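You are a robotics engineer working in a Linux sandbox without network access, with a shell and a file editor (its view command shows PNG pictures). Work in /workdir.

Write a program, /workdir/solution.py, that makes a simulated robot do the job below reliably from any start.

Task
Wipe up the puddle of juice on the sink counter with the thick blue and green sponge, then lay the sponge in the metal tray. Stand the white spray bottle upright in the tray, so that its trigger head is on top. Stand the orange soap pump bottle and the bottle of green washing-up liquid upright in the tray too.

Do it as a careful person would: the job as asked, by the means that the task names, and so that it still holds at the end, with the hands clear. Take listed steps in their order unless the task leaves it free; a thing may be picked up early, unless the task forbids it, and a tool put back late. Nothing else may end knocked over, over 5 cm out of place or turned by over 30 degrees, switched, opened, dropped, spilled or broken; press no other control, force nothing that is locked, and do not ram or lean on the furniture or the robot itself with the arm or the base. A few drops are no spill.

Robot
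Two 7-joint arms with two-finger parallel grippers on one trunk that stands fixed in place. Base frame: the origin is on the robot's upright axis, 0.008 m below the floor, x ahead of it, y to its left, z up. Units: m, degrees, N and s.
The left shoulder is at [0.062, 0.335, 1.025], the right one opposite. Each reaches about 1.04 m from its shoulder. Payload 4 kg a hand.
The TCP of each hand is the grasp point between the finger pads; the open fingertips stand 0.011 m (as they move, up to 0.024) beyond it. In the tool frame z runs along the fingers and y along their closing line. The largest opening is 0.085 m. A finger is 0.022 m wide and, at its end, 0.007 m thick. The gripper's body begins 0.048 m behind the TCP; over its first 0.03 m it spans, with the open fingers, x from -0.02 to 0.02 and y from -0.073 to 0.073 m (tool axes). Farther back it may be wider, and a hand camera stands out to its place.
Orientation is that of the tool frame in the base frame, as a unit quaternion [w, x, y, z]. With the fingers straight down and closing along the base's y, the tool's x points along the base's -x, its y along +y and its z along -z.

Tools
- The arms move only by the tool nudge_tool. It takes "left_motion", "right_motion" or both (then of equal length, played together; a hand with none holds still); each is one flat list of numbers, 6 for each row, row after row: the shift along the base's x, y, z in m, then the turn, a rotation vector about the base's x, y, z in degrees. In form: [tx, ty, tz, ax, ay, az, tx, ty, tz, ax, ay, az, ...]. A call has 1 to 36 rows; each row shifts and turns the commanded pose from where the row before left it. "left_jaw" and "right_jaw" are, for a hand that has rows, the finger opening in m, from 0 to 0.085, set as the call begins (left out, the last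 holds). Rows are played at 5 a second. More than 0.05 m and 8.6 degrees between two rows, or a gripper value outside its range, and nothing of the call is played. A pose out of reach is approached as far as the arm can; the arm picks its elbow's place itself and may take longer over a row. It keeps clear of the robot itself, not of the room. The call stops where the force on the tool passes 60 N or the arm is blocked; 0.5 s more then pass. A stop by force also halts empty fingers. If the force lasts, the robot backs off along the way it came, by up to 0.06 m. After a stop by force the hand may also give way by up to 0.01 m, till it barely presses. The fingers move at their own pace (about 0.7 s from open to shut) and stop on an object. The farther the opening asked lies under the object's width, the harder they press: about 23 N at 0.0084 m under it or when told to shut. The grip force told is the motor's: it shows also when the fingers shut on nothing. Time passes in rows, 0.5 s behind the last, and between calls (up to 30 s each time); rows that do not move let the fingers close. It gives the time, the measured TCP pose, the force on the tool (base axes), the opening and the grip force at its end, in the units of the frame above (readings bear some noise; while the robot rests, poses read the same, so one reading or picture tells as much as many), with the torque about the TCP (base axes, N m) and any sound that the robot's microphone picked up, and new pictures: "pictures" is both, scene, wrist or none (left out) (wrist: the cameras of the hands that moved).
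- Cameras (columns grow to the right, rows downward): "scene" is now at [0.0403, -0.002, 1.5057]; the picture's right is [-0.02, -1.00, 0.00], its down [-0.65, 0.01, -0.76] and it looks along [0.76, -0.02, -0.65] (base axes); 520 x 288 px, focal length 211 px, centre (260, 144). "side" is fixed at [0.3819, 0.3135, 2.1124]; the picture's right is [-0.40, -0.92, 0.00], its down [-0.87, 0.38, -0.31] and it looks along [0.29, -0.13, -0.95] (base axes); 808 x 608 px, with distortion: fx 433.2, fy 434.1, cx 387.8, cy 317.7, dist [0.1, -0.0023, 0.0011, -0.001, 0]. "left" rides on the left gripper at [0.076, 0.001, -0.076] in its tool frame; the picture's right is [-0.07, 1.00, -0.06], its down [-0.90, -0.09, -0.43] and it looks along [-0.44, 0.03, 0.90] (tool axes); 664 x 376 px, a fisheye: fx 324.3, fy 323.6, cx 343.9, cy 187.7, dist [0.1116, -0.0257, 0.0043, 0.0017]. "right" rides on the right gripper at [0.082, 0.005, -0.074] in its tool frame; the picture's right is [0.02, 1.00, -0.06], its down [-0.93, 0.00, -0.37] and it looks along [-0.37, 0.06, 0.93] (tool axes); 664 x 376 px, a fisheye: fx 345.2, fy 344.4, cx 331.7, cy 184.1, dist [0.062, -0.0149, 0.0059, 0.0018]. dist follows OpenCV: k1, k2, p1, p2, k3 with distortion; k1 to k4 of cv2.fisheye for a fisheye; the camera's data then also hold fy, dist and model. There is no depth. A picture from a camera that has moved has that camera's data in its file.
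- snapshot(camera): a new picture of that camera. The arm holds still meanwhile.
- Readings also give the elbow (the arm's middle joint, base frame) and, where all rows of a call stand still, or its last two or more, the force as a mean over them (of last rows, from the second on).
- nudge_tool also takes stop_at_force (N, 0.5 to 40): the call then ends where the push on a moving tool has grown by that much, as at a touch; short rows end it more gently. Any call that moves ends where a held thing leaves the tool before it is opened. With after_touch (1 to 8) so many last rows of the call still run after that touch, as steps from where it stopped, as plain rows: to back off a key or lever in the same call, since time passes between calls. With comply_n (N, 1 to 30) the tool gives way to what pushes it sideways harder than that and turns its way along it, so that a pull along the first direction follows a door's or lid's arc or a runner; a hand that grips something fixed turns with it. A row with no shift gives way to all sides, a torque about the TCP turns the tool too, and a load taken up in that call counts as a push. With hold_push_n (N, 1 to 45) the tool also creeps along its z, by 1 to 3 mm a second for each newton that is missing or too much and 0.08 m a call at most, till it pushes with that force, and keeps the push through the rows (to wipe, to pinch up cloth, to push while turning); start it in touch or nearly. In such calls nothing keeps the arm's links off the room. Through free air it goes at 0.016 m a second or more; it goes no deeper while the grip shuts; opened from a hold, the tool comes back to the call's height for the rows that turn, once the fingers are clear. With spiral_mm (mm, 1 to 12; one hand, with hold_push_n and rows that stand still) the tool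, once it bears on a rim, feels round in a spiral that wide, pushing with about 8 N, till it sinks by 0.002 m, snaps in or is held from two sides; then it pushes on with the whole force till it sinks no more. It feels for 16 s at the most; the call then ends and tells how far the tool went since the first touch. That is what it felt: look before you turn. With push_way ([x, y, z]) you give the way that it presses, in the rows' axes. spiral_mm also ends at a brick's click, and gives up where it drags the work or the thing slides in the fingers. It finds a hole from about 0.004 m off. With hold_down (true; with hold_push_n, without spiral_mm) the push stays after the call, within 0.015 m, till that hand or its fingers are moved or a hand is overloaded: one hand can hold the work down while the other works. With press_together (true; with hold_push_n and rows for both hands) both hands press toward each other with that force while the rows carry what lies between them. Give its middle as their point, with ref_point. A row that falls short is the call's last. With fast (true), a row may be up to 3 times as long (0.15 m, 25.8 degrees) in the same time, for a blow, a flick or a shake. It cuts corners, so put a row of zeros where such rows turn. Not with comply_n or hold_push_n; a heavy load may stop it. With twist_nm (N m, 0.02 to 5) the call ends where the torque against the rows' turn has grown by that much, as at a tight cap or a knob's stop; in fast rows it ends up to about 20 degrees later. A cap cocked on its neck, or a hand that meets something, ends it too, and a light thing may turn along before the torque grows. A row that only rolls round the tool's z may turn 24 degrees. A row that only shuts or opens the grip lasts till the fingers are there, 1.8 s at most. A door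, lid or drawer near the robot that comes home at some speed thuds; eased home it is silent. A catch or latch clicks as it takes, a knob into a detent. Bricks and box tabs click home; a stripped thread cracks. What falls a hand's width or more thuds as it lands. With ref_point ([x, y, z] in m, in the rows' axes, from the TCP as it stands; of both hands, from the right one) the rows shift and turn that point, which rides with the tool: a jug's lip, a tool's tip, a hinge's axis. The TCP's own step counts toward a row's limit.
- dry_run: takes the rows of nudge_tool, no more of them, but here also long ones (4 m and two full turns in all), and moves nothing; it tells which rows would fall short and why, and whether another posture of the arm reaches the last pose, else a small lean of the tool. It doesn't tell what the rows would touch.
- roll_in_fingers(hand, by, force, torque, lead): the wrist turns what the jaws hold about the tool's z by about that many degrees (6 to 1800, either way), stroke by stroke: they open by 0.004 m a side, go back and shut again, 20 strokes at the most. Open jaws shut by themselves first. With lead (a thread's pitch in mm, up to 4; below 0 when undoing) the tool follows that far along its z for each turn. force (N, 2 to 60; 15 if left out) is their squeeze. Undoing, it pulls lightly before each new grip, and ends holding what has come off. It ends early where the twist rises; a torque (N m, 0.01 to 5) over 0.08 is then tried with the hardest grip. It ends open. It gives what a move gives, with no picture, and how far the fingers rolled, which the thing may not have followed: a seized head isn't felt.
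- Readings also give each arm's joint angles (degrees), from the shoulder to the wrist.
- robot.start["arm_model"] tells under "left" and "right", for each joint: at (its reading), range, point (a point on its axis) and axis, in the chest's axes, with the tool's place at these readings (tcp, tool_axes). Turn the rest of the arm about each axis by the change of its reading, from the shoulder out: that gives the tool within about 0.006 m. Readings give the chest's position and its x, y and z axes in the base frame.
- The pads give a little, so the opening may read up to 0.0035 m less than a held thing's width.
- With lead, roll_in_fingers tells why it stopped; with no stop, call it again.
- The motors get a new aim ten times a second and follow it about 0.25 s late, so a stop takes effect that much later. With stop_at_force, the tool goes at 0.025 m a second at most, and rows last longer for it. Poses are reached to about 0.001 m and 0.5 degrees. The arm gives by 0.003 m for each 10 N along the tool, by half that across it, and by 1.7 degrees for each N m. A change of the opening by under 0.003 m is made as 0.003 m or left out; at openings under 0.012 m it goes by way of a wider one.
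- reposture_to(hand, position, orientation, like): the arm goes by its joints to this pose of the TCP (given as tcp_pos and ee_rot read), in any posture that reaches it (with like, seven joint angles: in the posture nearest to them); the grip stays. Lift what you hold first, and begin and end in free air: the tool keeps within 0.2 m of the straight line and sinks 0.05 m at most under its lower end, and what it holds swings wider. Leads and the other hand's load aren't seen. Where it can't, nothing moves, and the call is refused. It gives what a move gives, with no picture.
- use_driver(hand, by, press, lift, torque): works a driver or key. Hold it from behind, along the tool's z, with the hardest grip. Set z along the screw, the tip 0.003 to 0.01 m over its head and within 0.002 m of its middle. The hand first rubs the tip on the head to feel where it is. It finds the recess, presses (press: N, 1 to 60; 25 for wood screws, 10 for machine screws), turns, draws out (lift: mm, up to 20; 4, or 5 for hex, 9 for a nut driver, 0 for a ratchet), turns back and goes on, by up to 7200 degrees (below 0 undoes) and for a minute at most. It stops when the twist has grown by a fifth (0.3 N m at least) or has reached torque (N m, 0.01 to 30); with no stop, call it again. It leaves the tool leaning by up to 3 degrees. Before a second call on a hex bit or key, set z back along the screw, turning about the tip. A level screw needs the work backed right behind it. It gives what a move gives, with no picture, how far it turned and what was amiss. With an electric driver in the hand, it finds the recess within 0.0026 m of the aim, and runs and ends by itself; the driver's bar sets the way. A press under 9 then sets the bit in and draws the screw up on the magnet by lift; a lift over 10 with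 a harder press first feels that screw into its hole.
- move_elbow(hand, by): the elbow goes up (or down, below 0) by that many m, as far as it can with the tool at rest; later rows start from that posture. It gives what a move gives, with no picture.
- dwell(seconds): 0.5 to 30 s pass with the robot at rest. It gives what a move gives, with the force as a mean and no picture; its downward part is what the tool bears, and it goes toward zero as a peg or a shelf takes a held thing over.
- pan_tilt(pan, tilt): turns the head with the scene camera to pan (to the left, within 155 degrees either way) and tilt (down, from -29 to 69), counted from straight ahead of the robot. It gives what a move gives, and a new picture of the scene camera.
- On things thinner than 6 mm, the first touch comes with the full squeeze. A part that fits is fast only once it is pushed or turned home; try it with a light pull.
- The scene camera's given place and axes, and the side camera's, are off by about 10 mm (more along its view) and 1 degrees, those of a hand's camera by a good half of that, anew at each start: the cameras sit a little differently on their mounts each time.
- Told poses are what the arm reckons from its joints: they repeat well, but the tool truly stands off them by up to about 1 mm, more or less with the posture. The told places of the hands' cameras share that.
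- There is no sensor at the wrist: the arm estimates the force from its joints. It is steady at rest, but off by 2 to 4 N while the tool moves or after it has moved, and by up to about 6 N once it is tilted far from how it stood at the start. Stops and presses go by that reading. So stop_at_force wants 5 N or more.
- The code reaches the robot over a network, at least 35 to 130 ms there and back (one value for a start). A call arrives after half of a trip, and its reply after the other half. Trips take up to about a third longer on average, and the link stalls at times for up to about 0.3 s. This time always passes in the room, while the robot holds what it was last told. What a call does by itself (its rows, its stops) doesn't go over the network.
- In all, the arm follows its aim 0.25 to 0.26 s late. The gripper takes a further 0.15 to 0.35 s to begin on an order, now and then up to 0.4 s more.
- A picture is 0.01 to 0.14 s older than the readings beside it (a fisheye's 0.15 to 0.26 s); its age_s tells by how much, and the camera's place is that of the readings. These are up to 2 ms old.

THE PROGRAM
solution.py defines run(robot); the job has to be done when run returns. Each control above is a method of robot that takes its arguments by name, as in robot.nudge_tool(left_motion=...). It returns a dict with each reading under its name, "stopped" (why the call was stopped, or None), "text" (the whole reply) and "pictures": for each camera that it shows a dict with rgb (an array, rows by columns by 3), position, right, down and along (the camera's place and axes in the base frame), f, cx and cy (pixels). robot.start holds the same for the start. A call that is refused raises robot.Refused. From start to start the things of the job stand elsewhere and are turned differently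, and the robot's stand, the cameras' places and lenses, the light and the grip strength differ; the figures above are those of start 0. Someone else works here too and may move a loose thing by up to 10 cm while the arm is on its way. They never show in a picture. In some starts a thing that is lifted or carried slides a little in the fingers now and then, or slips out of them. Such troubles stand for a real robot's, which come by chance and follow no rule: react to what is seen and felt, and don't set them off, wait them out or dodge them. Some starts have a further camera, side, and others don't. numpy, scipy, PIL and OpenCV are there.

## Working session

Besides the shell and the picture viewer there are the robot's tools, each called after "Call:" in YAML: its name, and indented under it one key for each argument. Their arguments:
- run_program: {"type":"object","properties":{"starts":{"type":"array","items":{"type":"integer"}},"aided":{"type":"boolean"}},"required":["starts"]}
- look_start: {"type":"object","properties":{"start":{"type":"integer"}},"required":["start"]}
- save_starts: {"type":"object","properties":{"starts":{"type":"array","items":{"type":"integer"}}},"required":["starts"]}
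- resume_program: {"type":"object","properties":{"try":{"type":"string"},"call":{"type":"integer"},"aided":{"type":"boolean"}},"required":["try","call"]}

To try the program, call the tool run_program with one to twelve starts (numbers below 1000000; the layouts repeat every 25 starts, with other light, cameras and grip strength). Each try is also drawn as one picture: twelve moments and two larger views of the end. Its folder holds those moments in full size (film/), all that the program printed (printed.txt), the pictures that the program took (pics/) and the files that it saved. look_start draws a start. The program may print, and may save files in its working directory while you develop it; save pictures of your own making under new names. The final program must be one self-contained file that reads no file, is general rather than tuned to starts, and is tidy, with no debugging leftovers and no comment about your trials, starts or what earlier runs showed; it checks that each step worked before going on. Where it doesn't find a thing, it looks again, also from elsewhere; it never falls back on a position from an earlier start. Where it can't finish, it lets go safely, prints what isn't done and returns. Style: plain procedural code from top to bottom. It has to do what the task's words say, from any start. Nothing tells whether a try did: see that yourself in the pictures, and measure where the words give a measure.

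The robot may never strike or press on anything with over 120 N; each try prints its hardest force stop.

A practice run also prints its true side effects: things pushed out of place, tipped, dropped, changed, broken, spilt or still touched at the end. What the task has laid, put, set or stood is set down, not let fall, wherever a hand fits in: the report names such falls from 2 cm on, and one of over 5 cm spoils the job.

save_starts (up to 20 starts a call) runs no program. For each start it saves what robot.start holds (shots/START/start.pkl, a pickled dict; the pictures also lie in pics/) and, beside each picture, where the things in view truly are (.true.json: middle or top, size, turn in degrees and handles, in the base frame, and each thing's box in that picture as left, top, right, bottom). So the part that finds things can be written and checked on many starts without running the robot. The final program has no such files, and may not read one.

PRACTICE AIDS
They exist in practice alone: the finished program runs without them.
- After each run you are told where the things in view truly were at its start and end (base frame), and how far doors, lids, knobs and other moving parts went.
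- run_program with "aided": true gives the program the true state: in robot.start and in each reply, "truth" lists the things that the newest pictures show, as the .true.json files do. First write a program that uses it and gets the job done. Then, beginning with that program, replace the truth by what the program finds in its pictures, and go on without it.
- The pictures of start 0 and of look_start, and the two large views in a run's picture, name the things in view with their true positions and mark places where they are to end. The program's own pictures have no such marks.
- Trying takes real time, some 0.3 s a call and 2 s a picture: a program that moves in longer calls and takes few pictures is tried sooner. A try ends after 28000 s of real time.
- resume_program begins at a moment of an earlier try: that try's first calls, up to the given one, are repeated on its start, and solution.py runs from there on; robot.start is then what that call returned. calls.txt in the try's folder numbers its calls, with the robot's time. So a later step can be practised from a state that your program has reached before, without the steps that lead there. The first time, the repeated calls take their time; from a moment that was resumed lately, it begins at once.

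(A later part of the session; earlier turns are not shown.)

```bash
cd /workdir && cat src/10_geometry.py src/15_shapes.py src/20_robot.py src/50_room.py
```

```text
"""Wipes up the puddle with the sponge and puts the sponge and three bottles into the tray.

The things are found by fitting simple solid models to the colours in the pictures. Every
move is planned against those models, and every step is checked by sight or touch.
Poses are 4 x 4 matrices in the base frame; lengths are in metres, angles in degrees.
"""
from types import SimpleNamespace

import cv2
import numpy as np
from scipy import ndimage
from scipy.spatial import cKDTree
from scipy.spatial.transform import Rotation

HANDS = ("left", "right")
SIDE = {"left": 1, "right": -1}
OTHER = {"left": "right", "right": "left"}
SPONGE, TRAY, TOWEL = "sponge", "tray", "paper towel"
SPRAY, SOAP, LIQUID = "spray bottle", "soap bottle", "washing-up liquid"
BOTTLES = (SPRAY, SOAP, LIQUID)
UP = np.array([0.0, 0.0, 1.0])
OPEN = 0.085                    # widest opening of the fingers
RIM, TRAY_FLOOR = 0.025, 0.004  # heights of the tray above the counter
LIFT = 0.046                    # height above the counter at which things are carried
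SPONGE_SQUEEZE = 0.044          # opening with which the soft sponge is held
HOVER = 0.1                     # distance from which the hand looks at a thing before it closes in
ROOM = 0.05                     # clearance beyond which more is of no use
HOPELESS = 25                   # cost from which on a plan is given up
ATTEMPTS = 9                    # how often a thing is tried at the most
TRAY_CORNERS = ((1, 1), (1, -1), (-1, 1), (-1, -1))


# ---------------------------------------------------------------- geometry

def pose(position=(0, 0, 0), axes=np.eye(3)):
    """One pose or a stack of poses from positions and rotation matrices."""
    position, axes = np.asarray(position, float), np.asarray(axes, float)
    result = np.zeros(np.broadcast_shapes(position.shape[:-1], axes.shape[:-2]) + (4, 4))
    result[..., :3, :3], result[..., :3, 3], result[..., 3, 3] = axes, position, 1
    return result


def turn(vector):
    return Rotation.from_rotvec(vector, degrees=True).as_matrix()


def turn_about_z(angle):
    return turn(np.multiply.outer(angle, UP))


def turn_between(first, second):
    """The rotation vector that turns the first pose into the second."""
    return Rotation.from_matrix(second[..., :3, :3] @ first[:3, :3].T).as_rotvec(degrees=True)


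def transform(poses, points):
    return np.asarray(points) @ np.swapaxes(poses[..., :3, :3], -1, -2) + poses[..., None, :3, 3]


def shifted(poses, shift):
    return pose(poses[..., :3, 3] + shift, poses[..., :3, :3])


def blend(first, second, shares):
    """Poses on the straight way from one pose to another."""
    shares = np.asarray(shares, float)[:, None]
    return pose(first[:3, 3] + shares * (second[:3, 3] - first[:3, 3]),
                turn(shares * turn_between(first, second)) @ first[:3, :3])


def steps(path, shift=0.04, spin=8):
    """Poses along a path, no more than this shift and turn apart."""
    result = [[path[0]]]
    for first, second in zip(path, path[1:]):
        count = int(np.ceil(max(length((second - first)[:3, 3]) / shift, length(turn_between(first, second)) / spin)))
        if count:
            result.append(blend(first, second, np.arange(1, count + 1) / count))
    return np.concatenate(result)


def backed(poses, distance):
    """Tool poses drawn back along the fingers."""
    return poses @ pose(-distance * UP)


def heading_of(vector):
    return np.degrees(np.arctan2(vector[..., 1], vector[..., 0]))


def direction(heading):
    return turn_about_z(heading)[..., 0]


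def wrap(angle):
    return (angle + 180) % 360 - 180


def length(vectors):
    return np.linalg.norm(vectors, axis=-1)


def tilt_of(thing_pose):
    return np.degrees(np.arccos(np.clip(thing_pose[2, 2], -1, 1)))


def tool_axes(heading, pitch):
    """Fingers along a heading and pitched down, closing level, with the camera on top."""
    level = np.array([[0, 0, 1], [0, -1, 0], [1, 0, 0]], float)
    return turn_about_z(heading) @ turn(np.multiply.outer(pitch, [0, 1, 0])) @ level


def grid(*axes):
    return np.stack(np.meshgrid(*axes, indexing="ij"), -1).reshape(-1, len(axes)).astype(float)


def climb(score, start, strides, rounds):
    """Pattern search for a maximum; the strides are halved in each round."""
    best = np.array(start, float)
    top = score(best)
    for halvings in range(rounds):
        for _ in range(12):
            before = best
            for move in np.diag(strides) / 2 ** halvings:
                for trial in (best + move, best - move):
                    value = score(trial)
                    if value > top:
                        best, top = trial, value
                        break
            if best is before:
                break
            value = score(2 * best - before)
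            if value > top:
                best, top = 2 * best - before, value
    return best, top


# ---------------------------------------------------------------- shapes of the things
# A shape is a list of convex parts (colour, corner points). Its origin is the middle of its
# foot, z points to its top and x lies along its broad side.

def ovals(*rings):
    """Points of a solid with oval sections, each given as height, half width and half depth."""
    around = direction(np.arange(0, 360, 22.5))
    return np.concatenate([around * (wide, deep, 0) + UP * height for height, wide, deep in rings])


def cylinder(low, high, radius):
    return ovals((low, radius, radius), (high, radius, radius))


def slab(half_depth, *outline):
    return np.array([(x, y, z) for x, z in outline for y in (-half_depth, half_depth)])


def block(half_length, half_width, low, high, rounding):
    around = direction(np.arange(15, 360, 30))
    outline = np.sign(around) * (half_length - rounding, half_width - rounding, 0) + around * rounding
    return np.r_[outline + UP * low, outline + UP * high]


def tray_shape(size):
    return [("clear", block(size / 2, size * 0.361, 0, 0.02, 0.005)),
            ("grey", block(size / 2, size * 0.361, RIM - 0.001, RIM, 0.005))]


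SHAPES = {
    TRAY: tray_shape(0.36),
    TOWEL: [("white", cylinder(0.02, 0.28, 0.046)),
            ("white", slab(0.008, (0, 0.28), (0.075, 0.28), (0.16, 0.125), (0.03, 0.1))),
            ("white", slab(0.008, (0.16, 0.125), (0.215, 0.02), (0.205, 0.005), (0.03, 0.1))),
            ("clear", cylinder(0, 0.02, 0.08)),
            ("clear", cylinder(0.28, 0.312, 0.012))],
    SPONGE: [("foam", block(0.045, 0.03, 0, 0.023, 0.005)),
             ("green", block(0.045, 0.03, 0.024, 0.032, 0.005))],
    SPRAY: [("label", ovals((0, 0.048, 0.026), (0.008, 0.0515, 0.029), (0.1, 0.052, 0.029))),
            ("white", ovals((0.1, 0.052, 0.029), (0.115, 0.049, 0.028), (0.13, 0.042, 0.025),
                            (0.183, 0.0138, 0.0138))),
            ("white", cylinder(0.183, 0.208, 0.0135)),
            ("teal", cylinder(0.208, 0.227, 0.016)),
            ("teal", cylinder(0.227, 0.24, 0.0105)),
            ("teal", slab(0.0075, (0.031, 0.244), (0.039, 0.246), (0.045, 0.222), (0.038, 0.222))),
            ("teal", slab(0.0075, (0.045, 0.222), (0.038, 0.222), (0.036, 0.203), (0.042, 0.203))),
            ("teal", slab(0.008, (0.045, 0.252), (0.058, 0.252), (0.058, 0.268), (0.045, 0.268))),
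            ("white", slab(0.012, (0.045, 0.248), (0.045, 0.27), (-0.022, 0.268), (-0.032, 0.258),
                           (-0.02, 0.238), (0.015, 0.24))),
            ("white", slab(0.012, (-0.032, 0.258), (-0.04, 0.233), (-0.035, 0.227), (-0.02, 0.238)))],
    SOAP: [("orange", ovals((0, 0.026, 0.017), (0.008, 0.0305, 0.0205), (0.058, 0.033, 0.0225),
                            (0.102, 0.0245, 0.018), (0.12, 0.013, 0.013))),
           ("orange", cylinder(0.12, 0.138, 0.013)),
           ("clear", cylinder(0.138, 0.162, 0.004)),
           ("orange", cylinder(0.162, 0.172, 0.012)),
           ("orange", slab(0.0035, (0, 0.164), (0.038, 0.164), (0.038, 0.171), (0, 0.171)) @ turn_about_z(127))],
    LIQUID: [("glossy green", ovals((0, 0.04, 0.023), (0.01, 0.042, 0.0248), (0.099, 0.042, 0.0248))),
             ("green", ovals((0.099, 0.042, 0.0248))),
             ("plastic", ovals((0.099, 0.044, 0.0265), (0.12, 0.044, 0.0265), (0.135, 0.04, 0.024),
                               (0.176, 0.0135, 0.0135))),
             ("cap", cylinder(0.176, 0.203, 0.015))],
}


def corners(shape):
    return np.concatenate([points for _, points in shape])


def filled(shape, spacing=0.013):
    """Points that fill a shape."""
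    shares = np.linspace(0, 1, 15)[:, None, None, None]
    points = np.concatenate([(part + shares * (part[:, None] - part)).reshape(-1, 3) for _, part in shape])
    return points[np.unique(np.round(points / spacing) @ [1, 1e3, 1e6], return_index=True)[1]]


BULK = {name: filled(shape) for name, shape in SHAPES.items() if name != TRAY}
BOXES = {name: np.array([(part.min(0), part.max(0)) for _, part in shape]) for name, shape in SHAPES.items()}

WEIGHT = {SPONGE: 0.3, SPRAY: 8.0, SOAP: 2.7, LIQUID: 3.5}  # newtons

# ---------------------------------------------------------------- the robot's body

def tool_pose(reading, hand):
    w, x, y, z = reading[hand + "_ee_rot"]
    return pose(reading[hand + "_tcp_pos"], Rotation.from_quat([x, y, z, w]).as_matrix())


def joint_angles(reading, hand):
    return np.array(reading[hand + "_joint angles"])


def arm_from_model(start, hand):
    model, chest = start["arm_model"][hand], np.array(start["chest position"])
    arm = SimpleNamespace(at=np.array(model["at"]), limits=np.array(model["range"]),
                          points=chest + model["point"], axes=np.array(model["axis"]),
                          tool=pose(chest + model["tcp"], np.transpose(model["tool_axes"])))
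    tool, points, axes = forward(arm, np.zeros(7))
    arm.shoulder = np.array([*points[0, :2], points[1, 2]])
    arm.upper, arm.fore, arm.hand = np.diff([*points[1::2, 2], tool[2, 3]])
    arm.signs = np.sign(axes.sum(1))
    return arm


def forward(arm, joints):
    """The tool pose, and a point and the axis of each joint."""
    chain, points, axes = np.eye(4), [], []
    for point, axis, spin in zip(arm.points, arm.axes, turn(arm.axes * (joints - arm.at)[:, None])):
        points.append(chain[:3, :3] @ point + chain[:3, 3])
        axes.append(chain[:3, :3] @ axis)
        chain = chain @ pose(point - spin @ point, spin)
    return chain @ arm.tool, np.array(points), np.array(axes)


def fingertip(opening):
    """How far the fingertips stand beyond the TCP; the fingers swing on links."""
    return 0.057 * np.sqrt(1 - (opening / 0.114 - 0.094) ** 2) - 0.0323


def hand_boxes(opening):
    """The hand as boxes (lowest and highest corner) in the tool frame; the pads come first."""
    half, tip = opening / 2, fingertip(opening)
    finger = [[(-0.011, half, tip - 0.0375), (0.011, half + 0.0075, tip)],
              [(-0.008, half, tip - 0.04), (0.008, half + 0.014, tip - 0.01)],
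              [(-0.0195, half, tip - 0.055), (0.0195, half + 0.014, tip - 0.038)],
              [(-0.014, half + 0.01, -0.08), (0.014, half + 0.032, tip - 0.044)]]
    boxes = [np.sort(np.array(box) * (1, side, 1), 0) for box in finger for side in (1, -1)]
    boxes += [[(-0.02, -0.05, -0.08), (0.02, 0.05, -0.048)],
              [(-0.02, -0.07, -0.11), (0.02, 0.07, -0.056)],
              [(-0.038, -0.043, -0.15), (0.038, 0.043, -0.072)],
              [(0.03, -0.025, -0.115), (0.105, 0.025, -0.062)],
              [(0.03, -0.05, -0.175), (0.085, 0.05, -0.135)],
              [(-0.044, -0.044, -0.35), (0.044, 0.044, -0.14)]]
    return np.array(boxes)



# ---------------------------------------------------------------- reach and room

def wrist_and_elbow(arm, poses):
    """Where they are for these tool poses if the elbow is held high."""
    wrist = poses[..., :3, 3] - arm.hand * poses[..., :3, 2]
    span = length(wrist - arm.shoulder)[..., None]
    line = (wrist - arm.shoulder) / span
    rise = UP - line * line[..., 2:]
    back = (span ** 2 + arm.fore ** 2 - arm.upper ** 2) / (2 * span)
    return wrist, wrist - back * line + np.sqrt(np.maximum(arm.fore ** 2 - back ** 2, 0)) * rise / length(rise)[..., None]


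def strain(arm, poses, name):
    """How awkward tool poses are for an arm that holds a thing: nearly stretched or folded, the wrist
    straight or sharply bent, or too great a load on the shoulder. Infinite if they are out of reach."""
    wrist, elbow = wrist_and_elbow(arm, poses)
    bend = np.degrees(np.arccos(np.clip(np.sum((wrist - elbow) * poses[..., :3, 2], -1) / arm.fore, -1, 1)))
    span = length(wrist - arm.shoulder)
    slack = arm.upper + arm.fore - span
    moment = 20 * (elbow + wrist - 2 * arm.shoulder) + (12.5 + WEIGHT[name]) * (poses[..., :3, 3] - arm.shoulder)
    cost = (ramp(slack, 0.06, 0.008) ** 2 + ramp(span, 0.42, 0.27) ** 2 + ramp(bend, 70, 112) ** 2
            + ramp(bend, 22, 5) ** 2 + 10 * ramp(length(moment[..., :2]), 33, 38) ** 3)
    return np.where((slack > 0.008) & (span > 0.27) & (bend < 112) & (poses[..., 2, 2] < 0.1), cost, np.inf)


def limbs(shoulder, wrist, elbow):
    """Points along the upper arm and the forearm."""
    return np.concatenate([np.linspace((shoulder + elbow) / 2, elbow, 4, axis=-2), np.linspace(elbow, wrist, 6, axis=-2)], -2)


def track(arm, joints, path):
    """The joint angles at the end of a path and points along the arm on the way, if the joints
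    always move as little as they can and the elbow is kept up. None if the arm can't follow."""
    limits, passed = arm.limits + (4, -4), []
    if abs(joints[2]) < 55:
        limits[2] = -35, 35
    for target in path:
        for _ in range(12):
            tool, points, axes = forward(arm, joints)
            miss = np.r_[(target - tool)[:3, 3], np.radians(turn_between(tool, target))]
            if length(miss) < 0.004:
                break
            slopes = np.r_[np.cross(axes, tool[:3, 3] - points).T, axes.T]
            change = np.degrees(slopes.T @ np.linalg.solve(slopes @ slopes.T + 1e-5 * np.eye(6), miss))
            if abs(joints[2]) >= limits[2, 1] and change[2] * joints[2] > 0:
                slopes[:, 2] = 0
                change = np.degrees(slopes.T @ np.linalg.solve(slopes @ slopes.T + 1e-5 * np.eye(6), miss))
            joints = np.clip(joints + change / max(1, length(change) / 20), *limits.T)
        else:
            return None
        passed.append(limbs(*points[[1, 5, 3]]))
    return joints, np.array(passed)


def obstacles(world, without=None, rim=True):
    """Points of the things on the counter."""
    points = [transform(place, BULK[name]) for name, place in world.things.items() if name not in (TRAY, without)]
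    if rim:
        outline = corners(world.shapes[TRAY])[-12:] - 0.01 * UP
        points.append(transform(world.things[TRAY], np.concatenate(np.linspace(outline, np.roll(outline, 1, 0), 20))))
    return cKDTree(np.concatenate(points))


def gaps(world, boxes, poses, points):
    """For each pose of some boxes, their distance to the nearest point or the wall, up to ROOM."""
    low, high = boxes.min((0, 1)) - ROOM, boxes.max((0, 1)) + ROOM
    middles = transform(poses, [(low + high) / 2])[:, 0]
    nearby = points.query_ball_point(middles.mean(0), length(middles - middles.mean(0)).max() + length(high - low) / 2)
    local = np.swapaxes(poses[:, :3, :3], 1, 2) @ (points.data[nearby].T - poses[:, :3, 3:])
    near = ((local > low[:, None]) & (local < high[:, None])).all(1)
    local = np.swapaxes(local, 1, 2)[near][:, None]
    distances = length(np.maximum(np.maximum(boxes[:, 0] - local, local - boxes[:, 1]), 0)).min(1)
    result = np.minimum(world.back + 0.01 - extent(boxes, poses, world.wallward), ROOM)
    np.minimum.at(result, np.nonzero(near)[0], distances)
    return result


def extent(boxes, poses, way):
    """For each pose of some boxes, how far they reach in a direction."""
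    return (boxes * (way @ poses[:, :3, :3])[:, None, None]).max(2).sum(2).max(1) + poses[:, :3, 3] @ way


def cramp(gap):
    """The cost of passing something at this distance."""
    return 3 * (1 - np.maximum(gap, 0) / ROOM) ** 3 + 20 * ramp(gap, 0.008, 0)


def arm_cramp(world, arm_points, points):
    distances, _ = points.query(arm_points, distance_upper_bound=2 * ROOM)
    distances = np.minimum(distances, np.maximum(arm_points[..., 2] - world.height,
                                                 world.front - 0.05 - arm_points @ world.wallward))
    return cramp(np.minimum(distances.min(1) - 0.05, ROOM))


def hand_cramp(world, hand, poses, opening, points):
    """The cost of having the hand and arm at these poses; infinite if they meet the counter."""
    arm, boxes = world.arms[hand], hand_boxes(opening)
    cost = (cramp(gaps(world, boxes, poses, points))
            + arm_cramp(world, limbs(arm.shoulder, *wrist_and_elbow(arm, poses)), points))
    return np.where(-extent(boxes, poses, -UP) > world.height + 0.001, cost, np.inf)


def best_path(world, hand, joints, paths, cost_along, points):
    """The cheapest of these paths that the arm can follow, with its cost and last joint angles."""
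    options = []
    for path in map(steps, paths):
        costs = cost_along(path)
        options.append((costs.max() + costs.mean() + length(np.diff(path[:, :3, 3], axis=0)).sum(), path))
    best = SimpleNamespace(cost=np.inf, path=None, joints=joints)
    for cost, path in sorted(options, key=lambda option: option[0]):
        tracked = cost < best.cost and track(world.arms[hand], joints, path)
        if tracked:
            cost += arm_cramp(world, tracked[1], points).max() + ramp(abs(tracked[0][::2]).max(), 120, 175)
            if cost < best.cost:
                best = SimpleNamespace(cost=cost, path=path, joints=tracked[0])
    return best


def ready_joints(arm, place):
    """A posture high over the things that faces a tool pose, with the elbow up and the wrist unwound."""
    inward = arm.signs[0] * heading_of(wrist_and_elbow(arm, place)[0] - arm.shoulder)
    return np.array([min(inward, 45), 5, 0, 45, 0, 85, 0])


def plan_route(world, hand, place, opening, joints=None):
    """A way for the empty hand from high up to a pose among the things, or, given its joint
    angles there, the way back up."""
    arm, points = world.arms[hand], obstacles(world)
    top = forward(arm, ready_joints(arm, place))[0]
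    vias = [place, backed(place, 0.08)]
    for height in (0.1, 0.25):
        reach = wrist_and_elbow(arm, place)[0] + height * UP - arm.shoulder
        vias.append(shifted(place, height * UP - max(1 - (arm.upper + arm.fore - 0.03) / length(reach), 0) * reach))
    if joints is None:
        joints, paths = ready_joints(arm, place), [[top, via, place] for via in vias]
    else:
        paths = [[place, via, pose(top[:3, 3], end[:3, :3])] for end in blend(top, place, (0, 0.5, 1)) for via in vias]
    return best_path(world, hand, joints, paths, lambda path: hand_cramp(world, hand, path, opening, points), points)
```

```bash
cd /workdir && cat src/55_plan.py src/60_act.py
```

```text
# ---------------------------------------------------------------- planning to move a thing

def grasps(point, headings, pitches, width, opening, cost, skews=((0, 0, 0),), short=0.008):
    """Ways to pinch a thing at a point of its own frame. With a skew the hand comes turned by
    that much, and the thing turns into line as the fingers close."""
    result = []
    for heading, pitch, roll in grid(headings, pitches, (0, 180)):
        axes = tool_axes(heading, pitch) @ turn_about_z(roll)
        result += [SimpleNamespace(arrival=backed(pose(point, turn(skew) @ axes), short),
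                                   grip=backed(pose(point, axes), short), width=width, opening=opening,
                                   cost=cost + 0.6 * (roll > 0)) for skew in skews if pitch < 90 or roll == 0]
    return result


def lying_grasps(name, height, width):
    """Ways to pinch a lying bottle by its neck. A hand that leans aside opens less, to stay off the counter."""
    result = []
    for lean in (-40, -30, -15, 0, 15, 30, 40):
        for grasp in grasps((0, 0, height), (lean - 90, lean + 90), (-50, -35, -15, 12, 25, 40, 55, 68), width,
                            width + 0.042 - 0.0008 * abs(lean), abs(lean) / 15, short=0.008 + 0.0002 * abs(lean)):
            boxes, points = hand_boxes(grasp.opening), transform(np.linalg.inv(grasp.grip), BULK[name])[:, None]
            if not ((points > boxes[:, 0] - 0.002) & (points < boxes[:, 1] + 0.002)).all(2).any():
                result.append(grasp)
    return result


# The fingers stay clear of the trigger and the pump; headings count from the nozzle or the spout.
GRASPS = {
    SPONGE: [grasp for lean in (0, 8, 16, 24, 32) for grasp in grasps(
        (0, 0, 0.024), (0, 180), (60, 70, 80, 90), 0.048, OPEN, lean / 25, {(lean, 0, 0), (-lean, 0, 0)})],
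    SPRAY: (grasps((0, 0, 0.252), [0], range(10, 91, 10), 0.024, 0.07, 0)
            + grasps((0, 0, 0.252), [180], range(50, 91, 10), 0.024, 0.07, 0)
            + grasps((0.01, 0, 0.254), [180], range(10, 41, 10), 0.024, 0.07, 0.2)
            + grasps((0, 0, 0.197), range(-30, 31, 15), [8], 0.029, 0.075, 0.1)
            + grasps((0, 0, 0.196), (-45, 45), [8], 0.029, 0.075, 0.3)
            + grasps((0, 0, 0.185), (-105, -90, -75, -60, 60, 75, 90, 105), [10], 0.036, 0.07, 0.8)),
    SOAP: (grasps((0, 0, 0.13), np.arange(0, 360, 15) - 127, [12], 0.026, 0.075, 0.2)
           + grasps((0, 0, 0.13), np.arange(-105, 106, 15) - 127, [20], 0.026, 0.075, 0)
           + grasps((0, 0, 0.13), np.arange(-75, 76, 15) - 127, [32], 0.026, 0.075, 0)
           + grasps((0, 0, 0.13), np.arange(-30, 31, 15) - 127, (45, 60), 0.026, 0.075, 0.2)),
    LIQUID: grasps((0, 0, 0.19), range(0, 360, 15), (12, 22, 35, 50, 70), 0.031, 0.075, 0),
}
LYING_GRASPS = {SPRAY: lying_grasps(SPRAY, 0.185, 0.034), SOAP: lying_grasps(SOAP, 0.13, 0.026),
                LIQUID: lying_grasps(LIQUID, 0.19, 0.031)}


def level_of(name, poses):
    """The height of a thing's lowest point."""
    return transform(poses, corners(SHAPES[name]))[..., 2].min(-1)


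def at_level(name, poses, height):
    return shifted(poses, np.multiply.outer(height - level_of(name, poses), UP))


def upright(place):
    """The pose with the least turn that brings the thing's top up."""
    axis = np.cross(place[:3, 2], UP)
    return pose(place[:3, 3], turn(axis / (length(axis) + 1e-9) * tilt_of(place)) @ place[:3, :3])


def settled(world, name, place):
    """The pose with the least turn in which the thing can rest, standing or lying."""
    rests = [pose(axes=rest[:3, :3]) for rest in resting_poses(world, name, True)]
    rest = min(rests, key=lambda rest: tilt_of(place @ rest.T))
    return upright(place @ rest.T) @ rest


def make_goals(poses, costs, sweep=((0, 0, 0),)):
    """Where a thing may go and at what cost; the sweep is a way that it has to slide from there."""
    return SimpleNamespace(poses=poses, costs=costs, sweep=pose(sweep))


def free_corners(world, name):
    """The corners of the tray that no other thing stands near."""
    taken = [(place - world.things[TRAY])[:3, 3] @ world.things[TRAY][:3, :2] for other, place in world.things.items()
             if other not in (name, TRAY) and depth_in_tray(world, place[:3, 3]) > 0]
    return [corner for corner in TRAY_CORNERS if not any((spot * corner > 0).all() for spot in taken)]


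def tray_goals(world, name, wanted):
    """Upright poses near some corners of the tray."""
    table = grid(np.arange(0, 360, 15), (0.024, 0.045, 0.08, 0.12), (0.024, 0.045), range(len(wanted)))
    spins, insets, corner = turn_about_z(table[:, 0]), table[:, 1:3], np.array(wanted)[np.int32(table[:, 3])]
    footprints = (SHAPES[name][0][1] @ np.swapaxes(spins, 1, 2)).max(1)[:, :2]
    spots = corner * (corners(world.shapes[TRAY]).max(0)[:2] - footprints - insets)
    poses = world.things[TRAY] @ pose(np.c_[spots, np.full(len(spots), TRAY_FLOOR)], spins)
    depth = poses[:, :3, 3] @ world.wallward - world.front
    return make_goals(poses, 6 * insets.sum(1) + (3 * depth if name == SPONGE else 5 * ramp(depth, 0.02, -0.03)))


def rim_distance(world, name, poses):
    """How far the foot of a thing, or all of it if it lies, keeps from the tray's rim, seen from above."""
    points = SHAPES[name][0][1] if tilt_of(poses[0]) < 45 else BULK[name][::5]
    depths = depth_in_tray(world, transform(poses, points))
    return np.maximum(depths.min(1), -depths.max(1))


def spare_goals(world, name, places, extra_cost):
    """Poses on level ground, shifted and turned from these places, for setting a thing down in between."""
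    offsets = np.linspace(-1, 1, 19)
    table, kept = grid(*[0.42 * offsets * abs(offsets) ** 0.5] * 2, [0], np.arange(0, 360, 45)), []
    for place in places:
        poses = pose(at_level(name, place, world.height)[:3, 3] + table[:, :3],
                     turn_about_z(table[:, 3]) @ place[:3, :3])
        middles = transform(poses, [SHAPES[name][0][1].mean(0)])[:, 0]
        poses[:, 2, 3] += TRAY_FLOOR * (depth_in_tray(world, middles) > 0)
        clear = np.minimum(rim_distance(world, name, poses) - 0.004, middles @ world.wallward - world.front - 0.02)
        costs = cramp(np.minimum(clear, ROOM)) + 10 * (clear < 0) + extra_cost(poses)
        best = np.argsort(costs)[:400]
        kept.append((poses[best], costs[best]))
    return make_goals(*map(np.concatenate, zip(*kept)))


def carry_paths(world, hold, tool, goal):
    """Ways for a hand to lift its thing and bring it above a goal; the direct one comes first."""
    end = goal @ hold.grip
    middle, across = blend(tool, end, [0.5])[0], direction(heading_of((end - tool)[:3, 3]) + 90)
    inward = -0.12 * direction(heading_of(middle[:3, 3] - world.arms[hold.hand].shoulder))
    detours = [([], LIFT), ([], 0.07), ([shifted(tool, inward)], LIFT), ([shifted(end, inward)], LIFT)]
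    detours += [([shifted(middle, aside * across)], LIFT) for aside in (-0.16, -0.07, 0.07, 0.16)]
    return [np.r_[[tool], at_level(hold.name, steps([tool, *via, end]) @ np.linalg.inv(hold.grip),
                                   world.height + height) @ hold.grip] for via, height in detours]


def plan_carry(world, hold, joints, tool, goals):
    """The way from this tool pose to the best of the goals, for a thing in the hand. The goals are
    judged in stages, the cheapest first: by the reach, by the room there, and by the way there."""
    arm, points, things = world.arms[hold.hand], obstacles(world, hold.name), obstacles(world, hold.name, rim=False)

    def crowding(tools, opening):
        cost = (hand_cramp(world, hold.hand, tools, opening, points)
                + cramp(gaps(world, BOXES[hold.name], tools @ np.linalg.inv(hold.grip), things)))
        return np.minimum(cost, 2 * HOPELESS)

    def cost_along(tools):
        away = ramp(length((tools - tool)[:, :2, 3]), 0.005, 0.05)
        return away * (crowding(tools, hold.width) + np.minimum(strain(arm, tools, hold.name), 10) / 2)

    ends = goals.poses[:, None] @ goals.sweep @ hold.grip
    ends = np.concatenate([ends, backed(ends[:, -1:], 0.06)], 1)
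    stations = np.concatenate([ends, shifted(ends[:, :1], LIFT * UP)], 1)
    spins = turn_between(tool, ends[:, 0])
    costs = goals.costs + strain(arm, stations, hold.name).max(1) + length(spins) / 300
    best, judged, tried = SimpleNamespace(cost=np.inf), set(), 0
    while costs.min() < min(best.cost, HOPELESS) and len(judged) < 80 and tried < min(2 + best.cost / 4, 8):
        index = np.argmin(costs)
        alike = (length(spins - spins[index]) < 20) & (length((goals.poses - goals.poses[index])[:, :3, 3]) < 0.04)
        if index not in judged:
            judged.add(index)
            extra = crowding(ends[index], hold.width + 0.025).max()
            costs[index] += extra
            costs[alike] += 0.2 * (extra > 10)
            continue
        paths = carry_paths(world, hold, tool, goals.poses[index])
        direct = cost_along(steps(paths[0])).max() < 0.3
        way = best_path(world, hold.hand, joints, paths[:1] if direct else paths, cost_along, points)
        if way.cost + costs[index] < best.cost and track(arm, way.joints, steps([way.path[-1], *ends[index]])):
            best = SimpleNamespace(cost=way.cost + costs[index], path=way.path, goal=goals.poses[index])
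        costs[alike] += 0.3
        costs[index], tried = np.inf, tried + 1
    return best


def plan_pick(world, name, goals, effort=4):
    """The best hand and grasp for bringing a thing to one of the goals, and the way there."""
    place, points, options = world.things[name], obstacles(world, name), []
    choices = LYING_GRASPS[name] if name in BOTTLES and tilt_of(place) > 45 else GRASPS[name]
    arrivals = place @ np.array([grasp.arrival for grasp in choices])
    for hand in HANDS:
        arm = world.arms[hand]
        stations = np.stack([arrivals, backed(arrivals, HOVER), shifted(arrivals, LIFT * UP)], 1)
        for grasp, tools, cost in zip(choices, stations, strain(arm, stations, name).max(1)):
            if np.isfinite(cost):
                cost += (grasp.cost + hand_cramp(world, hand, tools[:2], grasp.opening, points).max()
                         + length(turn_between(forward(arm, ready_joints(arm, tools[1]))[0], tools[0])) / 200)
                least = np.min(goals.costs + strain(arm, goals.poses @ grasp.grip, name))
                options.append((cost + least, cost, hand, grasp, tools[0]))
    best, found = SimpleNamespace(cost=np.inf), 0
    for bound, cost, hand, grasp, arrival in sorted(options, key=lambda option: option[0])[:16]:
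        if found >= effort:
            break
        route = plan_route(world, hand, backed(arrival, HOVER), grasp.opening)
        closed_in = route.path is not None and track(world.arms[hand], route.joints, steps([route.path[-1], arrival]))
        if closed_in:
            hold = SimpleNamespace(name=name, hand=hand, grip=grasp.grip, taken=grasp.grip, width=grasp.width)
            carry = plan_carry(world, hold, closed_in[0], arrival, goals)
            found += (carry.cost < HOPELESS) / max(1, carry.cost / 2)
            if cost + route.cost + carry.cost < best.cost:
                best = SimpleNamespace(cost=cost + route.cost + carry.cost, hold=hold, opening=grasp.opening,
                                       route=route.path, arrival=arrival, goal=carry.goal)
    return best


def choose_corner(world, names, later):
    """Which of these things goes into which corner of the tray now, so that the later ones fit too.
    The corner is None if there is no direct way."""
    choices = []
    for name in names:
        for corner in free_corners(world, name):
            plan = plan_pick(world, name, tray_goals(world, name, [corner]), effort=1)
            if plan.cost < HOPELESS:
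                after = SimpleNamespace(**dict(vars(world), things={**world.things, name: plan.goal}))
                rest = [plan_pick(after, other, tray_goals(after, other, free_corners(after, other)), effort=1).cost
                        for other in later if other != name]
                choices.append((plan.cost + np.minimum(rest, HOPELESS).sum() + names.index(name), name, corner))
    return min(choices)[1:] if choices else (names[0], None)


# ---------------------------------------------------------------- moving and looking

# The hand's place as heading and distance from its shoulder, its pitch, and its turn toward the middle.
LOOKOUTS = ((25, 0.36, 36, 15), (-15, 0.5, 48, 5), (25, 0.58, 50, 20), (30, 0.45, 45, -25))


def rows(poses):
    return [float(value) for first, second in zip(poses, poses[1:])
            for value in (*(second - first)[:3, 3], *turn_between(first, second))]


def move(world, hand, path, pace=0.045, **options):
    """Moves a hand through some poses at so many metres a row. Tells whether it was stopped."""
    motion = rows(steps([tool_pose(world.reading, hand), *path], pace, min(8, 1 + 160 * pace))) + [0.0] * 6
    for first in range(0, len(motion), 6 * 36):
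        world.reading = world.robot.nudge_tool(**{hand + "_motion": motion[first:first + 6 * 36]}, **options)
        if world.reading["stopped"]:
            return True
    return False


def go(world, hand, path, pace=0.045, **options):
    """A move that has to arrive."""
    if move(world, hand, path, pace, **options):
        raise RuntimeError(world.reading["stopped"])
    if length((tool_pose(world.reading, hand) - path[-1])[:3, 3]) > 0.012:
        raise RuntimeError("the " + hand + " hand didn't get where it was sent")


def set_jaw(world, hand, opening):
    """Opens or shuts the fingers, and gives the opening that they reach."""
    world.reading = world.robot.nudge_tool(**{hand + "_motion": [0.0] * 6, hand + "_jaw": float(opening)})
    return world.reading[hand + "_width"]


def lookout(world, hand, station=0):
    """One of the poses high over the counter from which the hand's camera overlooks the work."""
    outward, reach, pitch, inward = LOOKOUTS[station]
    side, shoulder = SIDE[hand], world.arms[hand].shoulder
    return pose(shoulder + reach * direction(world.facing + side * outward) + 0.42 * UP,
                tool_axes(world.facing - side * inward, pitch))


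def raise_elbow(world, hand):
    """Lifts the elbow if it has sunk sideways."""
    highest = wrist_and_elbow(world.arms[hand], tool_pose(world.reading, hand))[1]
    if world.reading[hand + "_elbow"][2] < highest[2] - 0.012:
        world.reading = world.robot.move_elbow(hand=hand, by=0.3)


def swing(world, hand, place):
    """Brings an empty hand from one pose high over the things to another, if possible by its
    joints, so that the elbow ends up high and the wrist unwound."""
    x, y, z, w = Rotation.from_matrix(place[:3, :3]).as_quat().tolist()
    try:
        world.reading = world.robot.reposture_to(hand=hand, position=place[:3, 3].tolist(), orientation=[w, x, y, z],
                                                 like=ready_joints(world.arms[hand], place).tolist())
    except world.robot.Refused:
        move(world, hand, [place])


def park(world, hand):
    """Takes an empty hand back to its lookout."""
    now, goal = tool_pose(world.reading, hand), lookout(world, hand)
    if length((goal - now)[:3, 3]) > 0.02:
        route = plan_route(world, hand, now, world.reading[hand + "_width"], joint_angles(world.reading, hand))
        move(world, hand, [shifted(now, 0.2 * UP), pose(goal[:3, 3], now[:3, :3])] if route.path is None else route.path)
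        if tool_pose(world.reading, hand)[2, 3] > world.height + 0.36:
            swing(world, hand, goal)


def take_pictures(world, cameras=("scene",) + HANDS):
    return [make_view(world, camera, world.robot.snapshot(camera=camera)["pictures"][camera], world.reading)
            for camera in cameras]


def look(world, cameras=("scene",) + HANDS):
    if world.hold:
        world.things[world.hold.name] = tool_pose(world.reading, world.hold.hand) @ np.linalg.inv(world.hold.grip)
    return [classify(world, view) for view in take_pictures(world, cameras)]


def pictures_from(world, station):
    """Pictures that both hands take from another lookout."""
    for hand in HANDS:
        swing(world, hand, lookout(world, hand, station))
    views = take_pictures(world, HANDS)
    for hand in HANDS:
        swing(world, hand, lookout(world, hand))
    return views


def refresh(world, views):
    """Updates the things that aren't in a hand, and gives the names of those that were seen."""
    return [name for name in LIKE if name in world.things and name != TOWEL
            and not (world.hold and world.hold.name == name) and relocate(world, name, views)]


def take_stock(world, views):
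    """Finds all the things, and the puddle. What these pictures don't show is looked for from the
    other lookouts as well. A thing that none of them shows is forgotten."""
    for station in range(1, len(LOOKOUTS) + 1):
        seen, missing = refresh(world, views), []
        for name in LIKE:
            if name not in seen and not (name == TOWEL and name in world.things) and not search(world, name, views):
                missing.append(name)
        if world.puddle is None:
            world.puddle = find_puddle(world, views, 0.47 if station < len(LOOKOUTS) else 0.4)
        if station == len(LOOKOUTS) or world.puddle and set(missing) <= {TOWEL}:
            break
        views = views + [classify(world, view) for view in pictures_from(world, station)]
    for name in set(missing) - {TRAY}:
        world.things.pop(name, None)


def survey(world):
    """Raises the arms, and finds the counter and all that is on it."""
    start = world.reading
    for hand in HANDS:
        now, shoulder = tool_pose(world.reading, hand), world.arms[hand].shoulder
        lean = turn(20 * direction(heading_of(now[:3, 3] - shoulder) - 90))
        move(world, hand, [pose(shoulder, lean) @ shifted(now, -shoulder)])
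    for hand in HANDS:
        swing(world, hand, lookout(world, hand))
    world.reading = world.robot.pan_tilt(pan=world.facing, tilt=40)
    views = [make_view(world, "scene", world.reading["pictures"]["scene"], world.reading)]
    views += take_pictures(world, HANDS) + pictures_from(world, 1)
    calibrate(world, views + [make_view(world, hand, start["pictures"][hand], start) for hand in HANDS])
    find_counter(world, views)
    take_stock(world, views)
```

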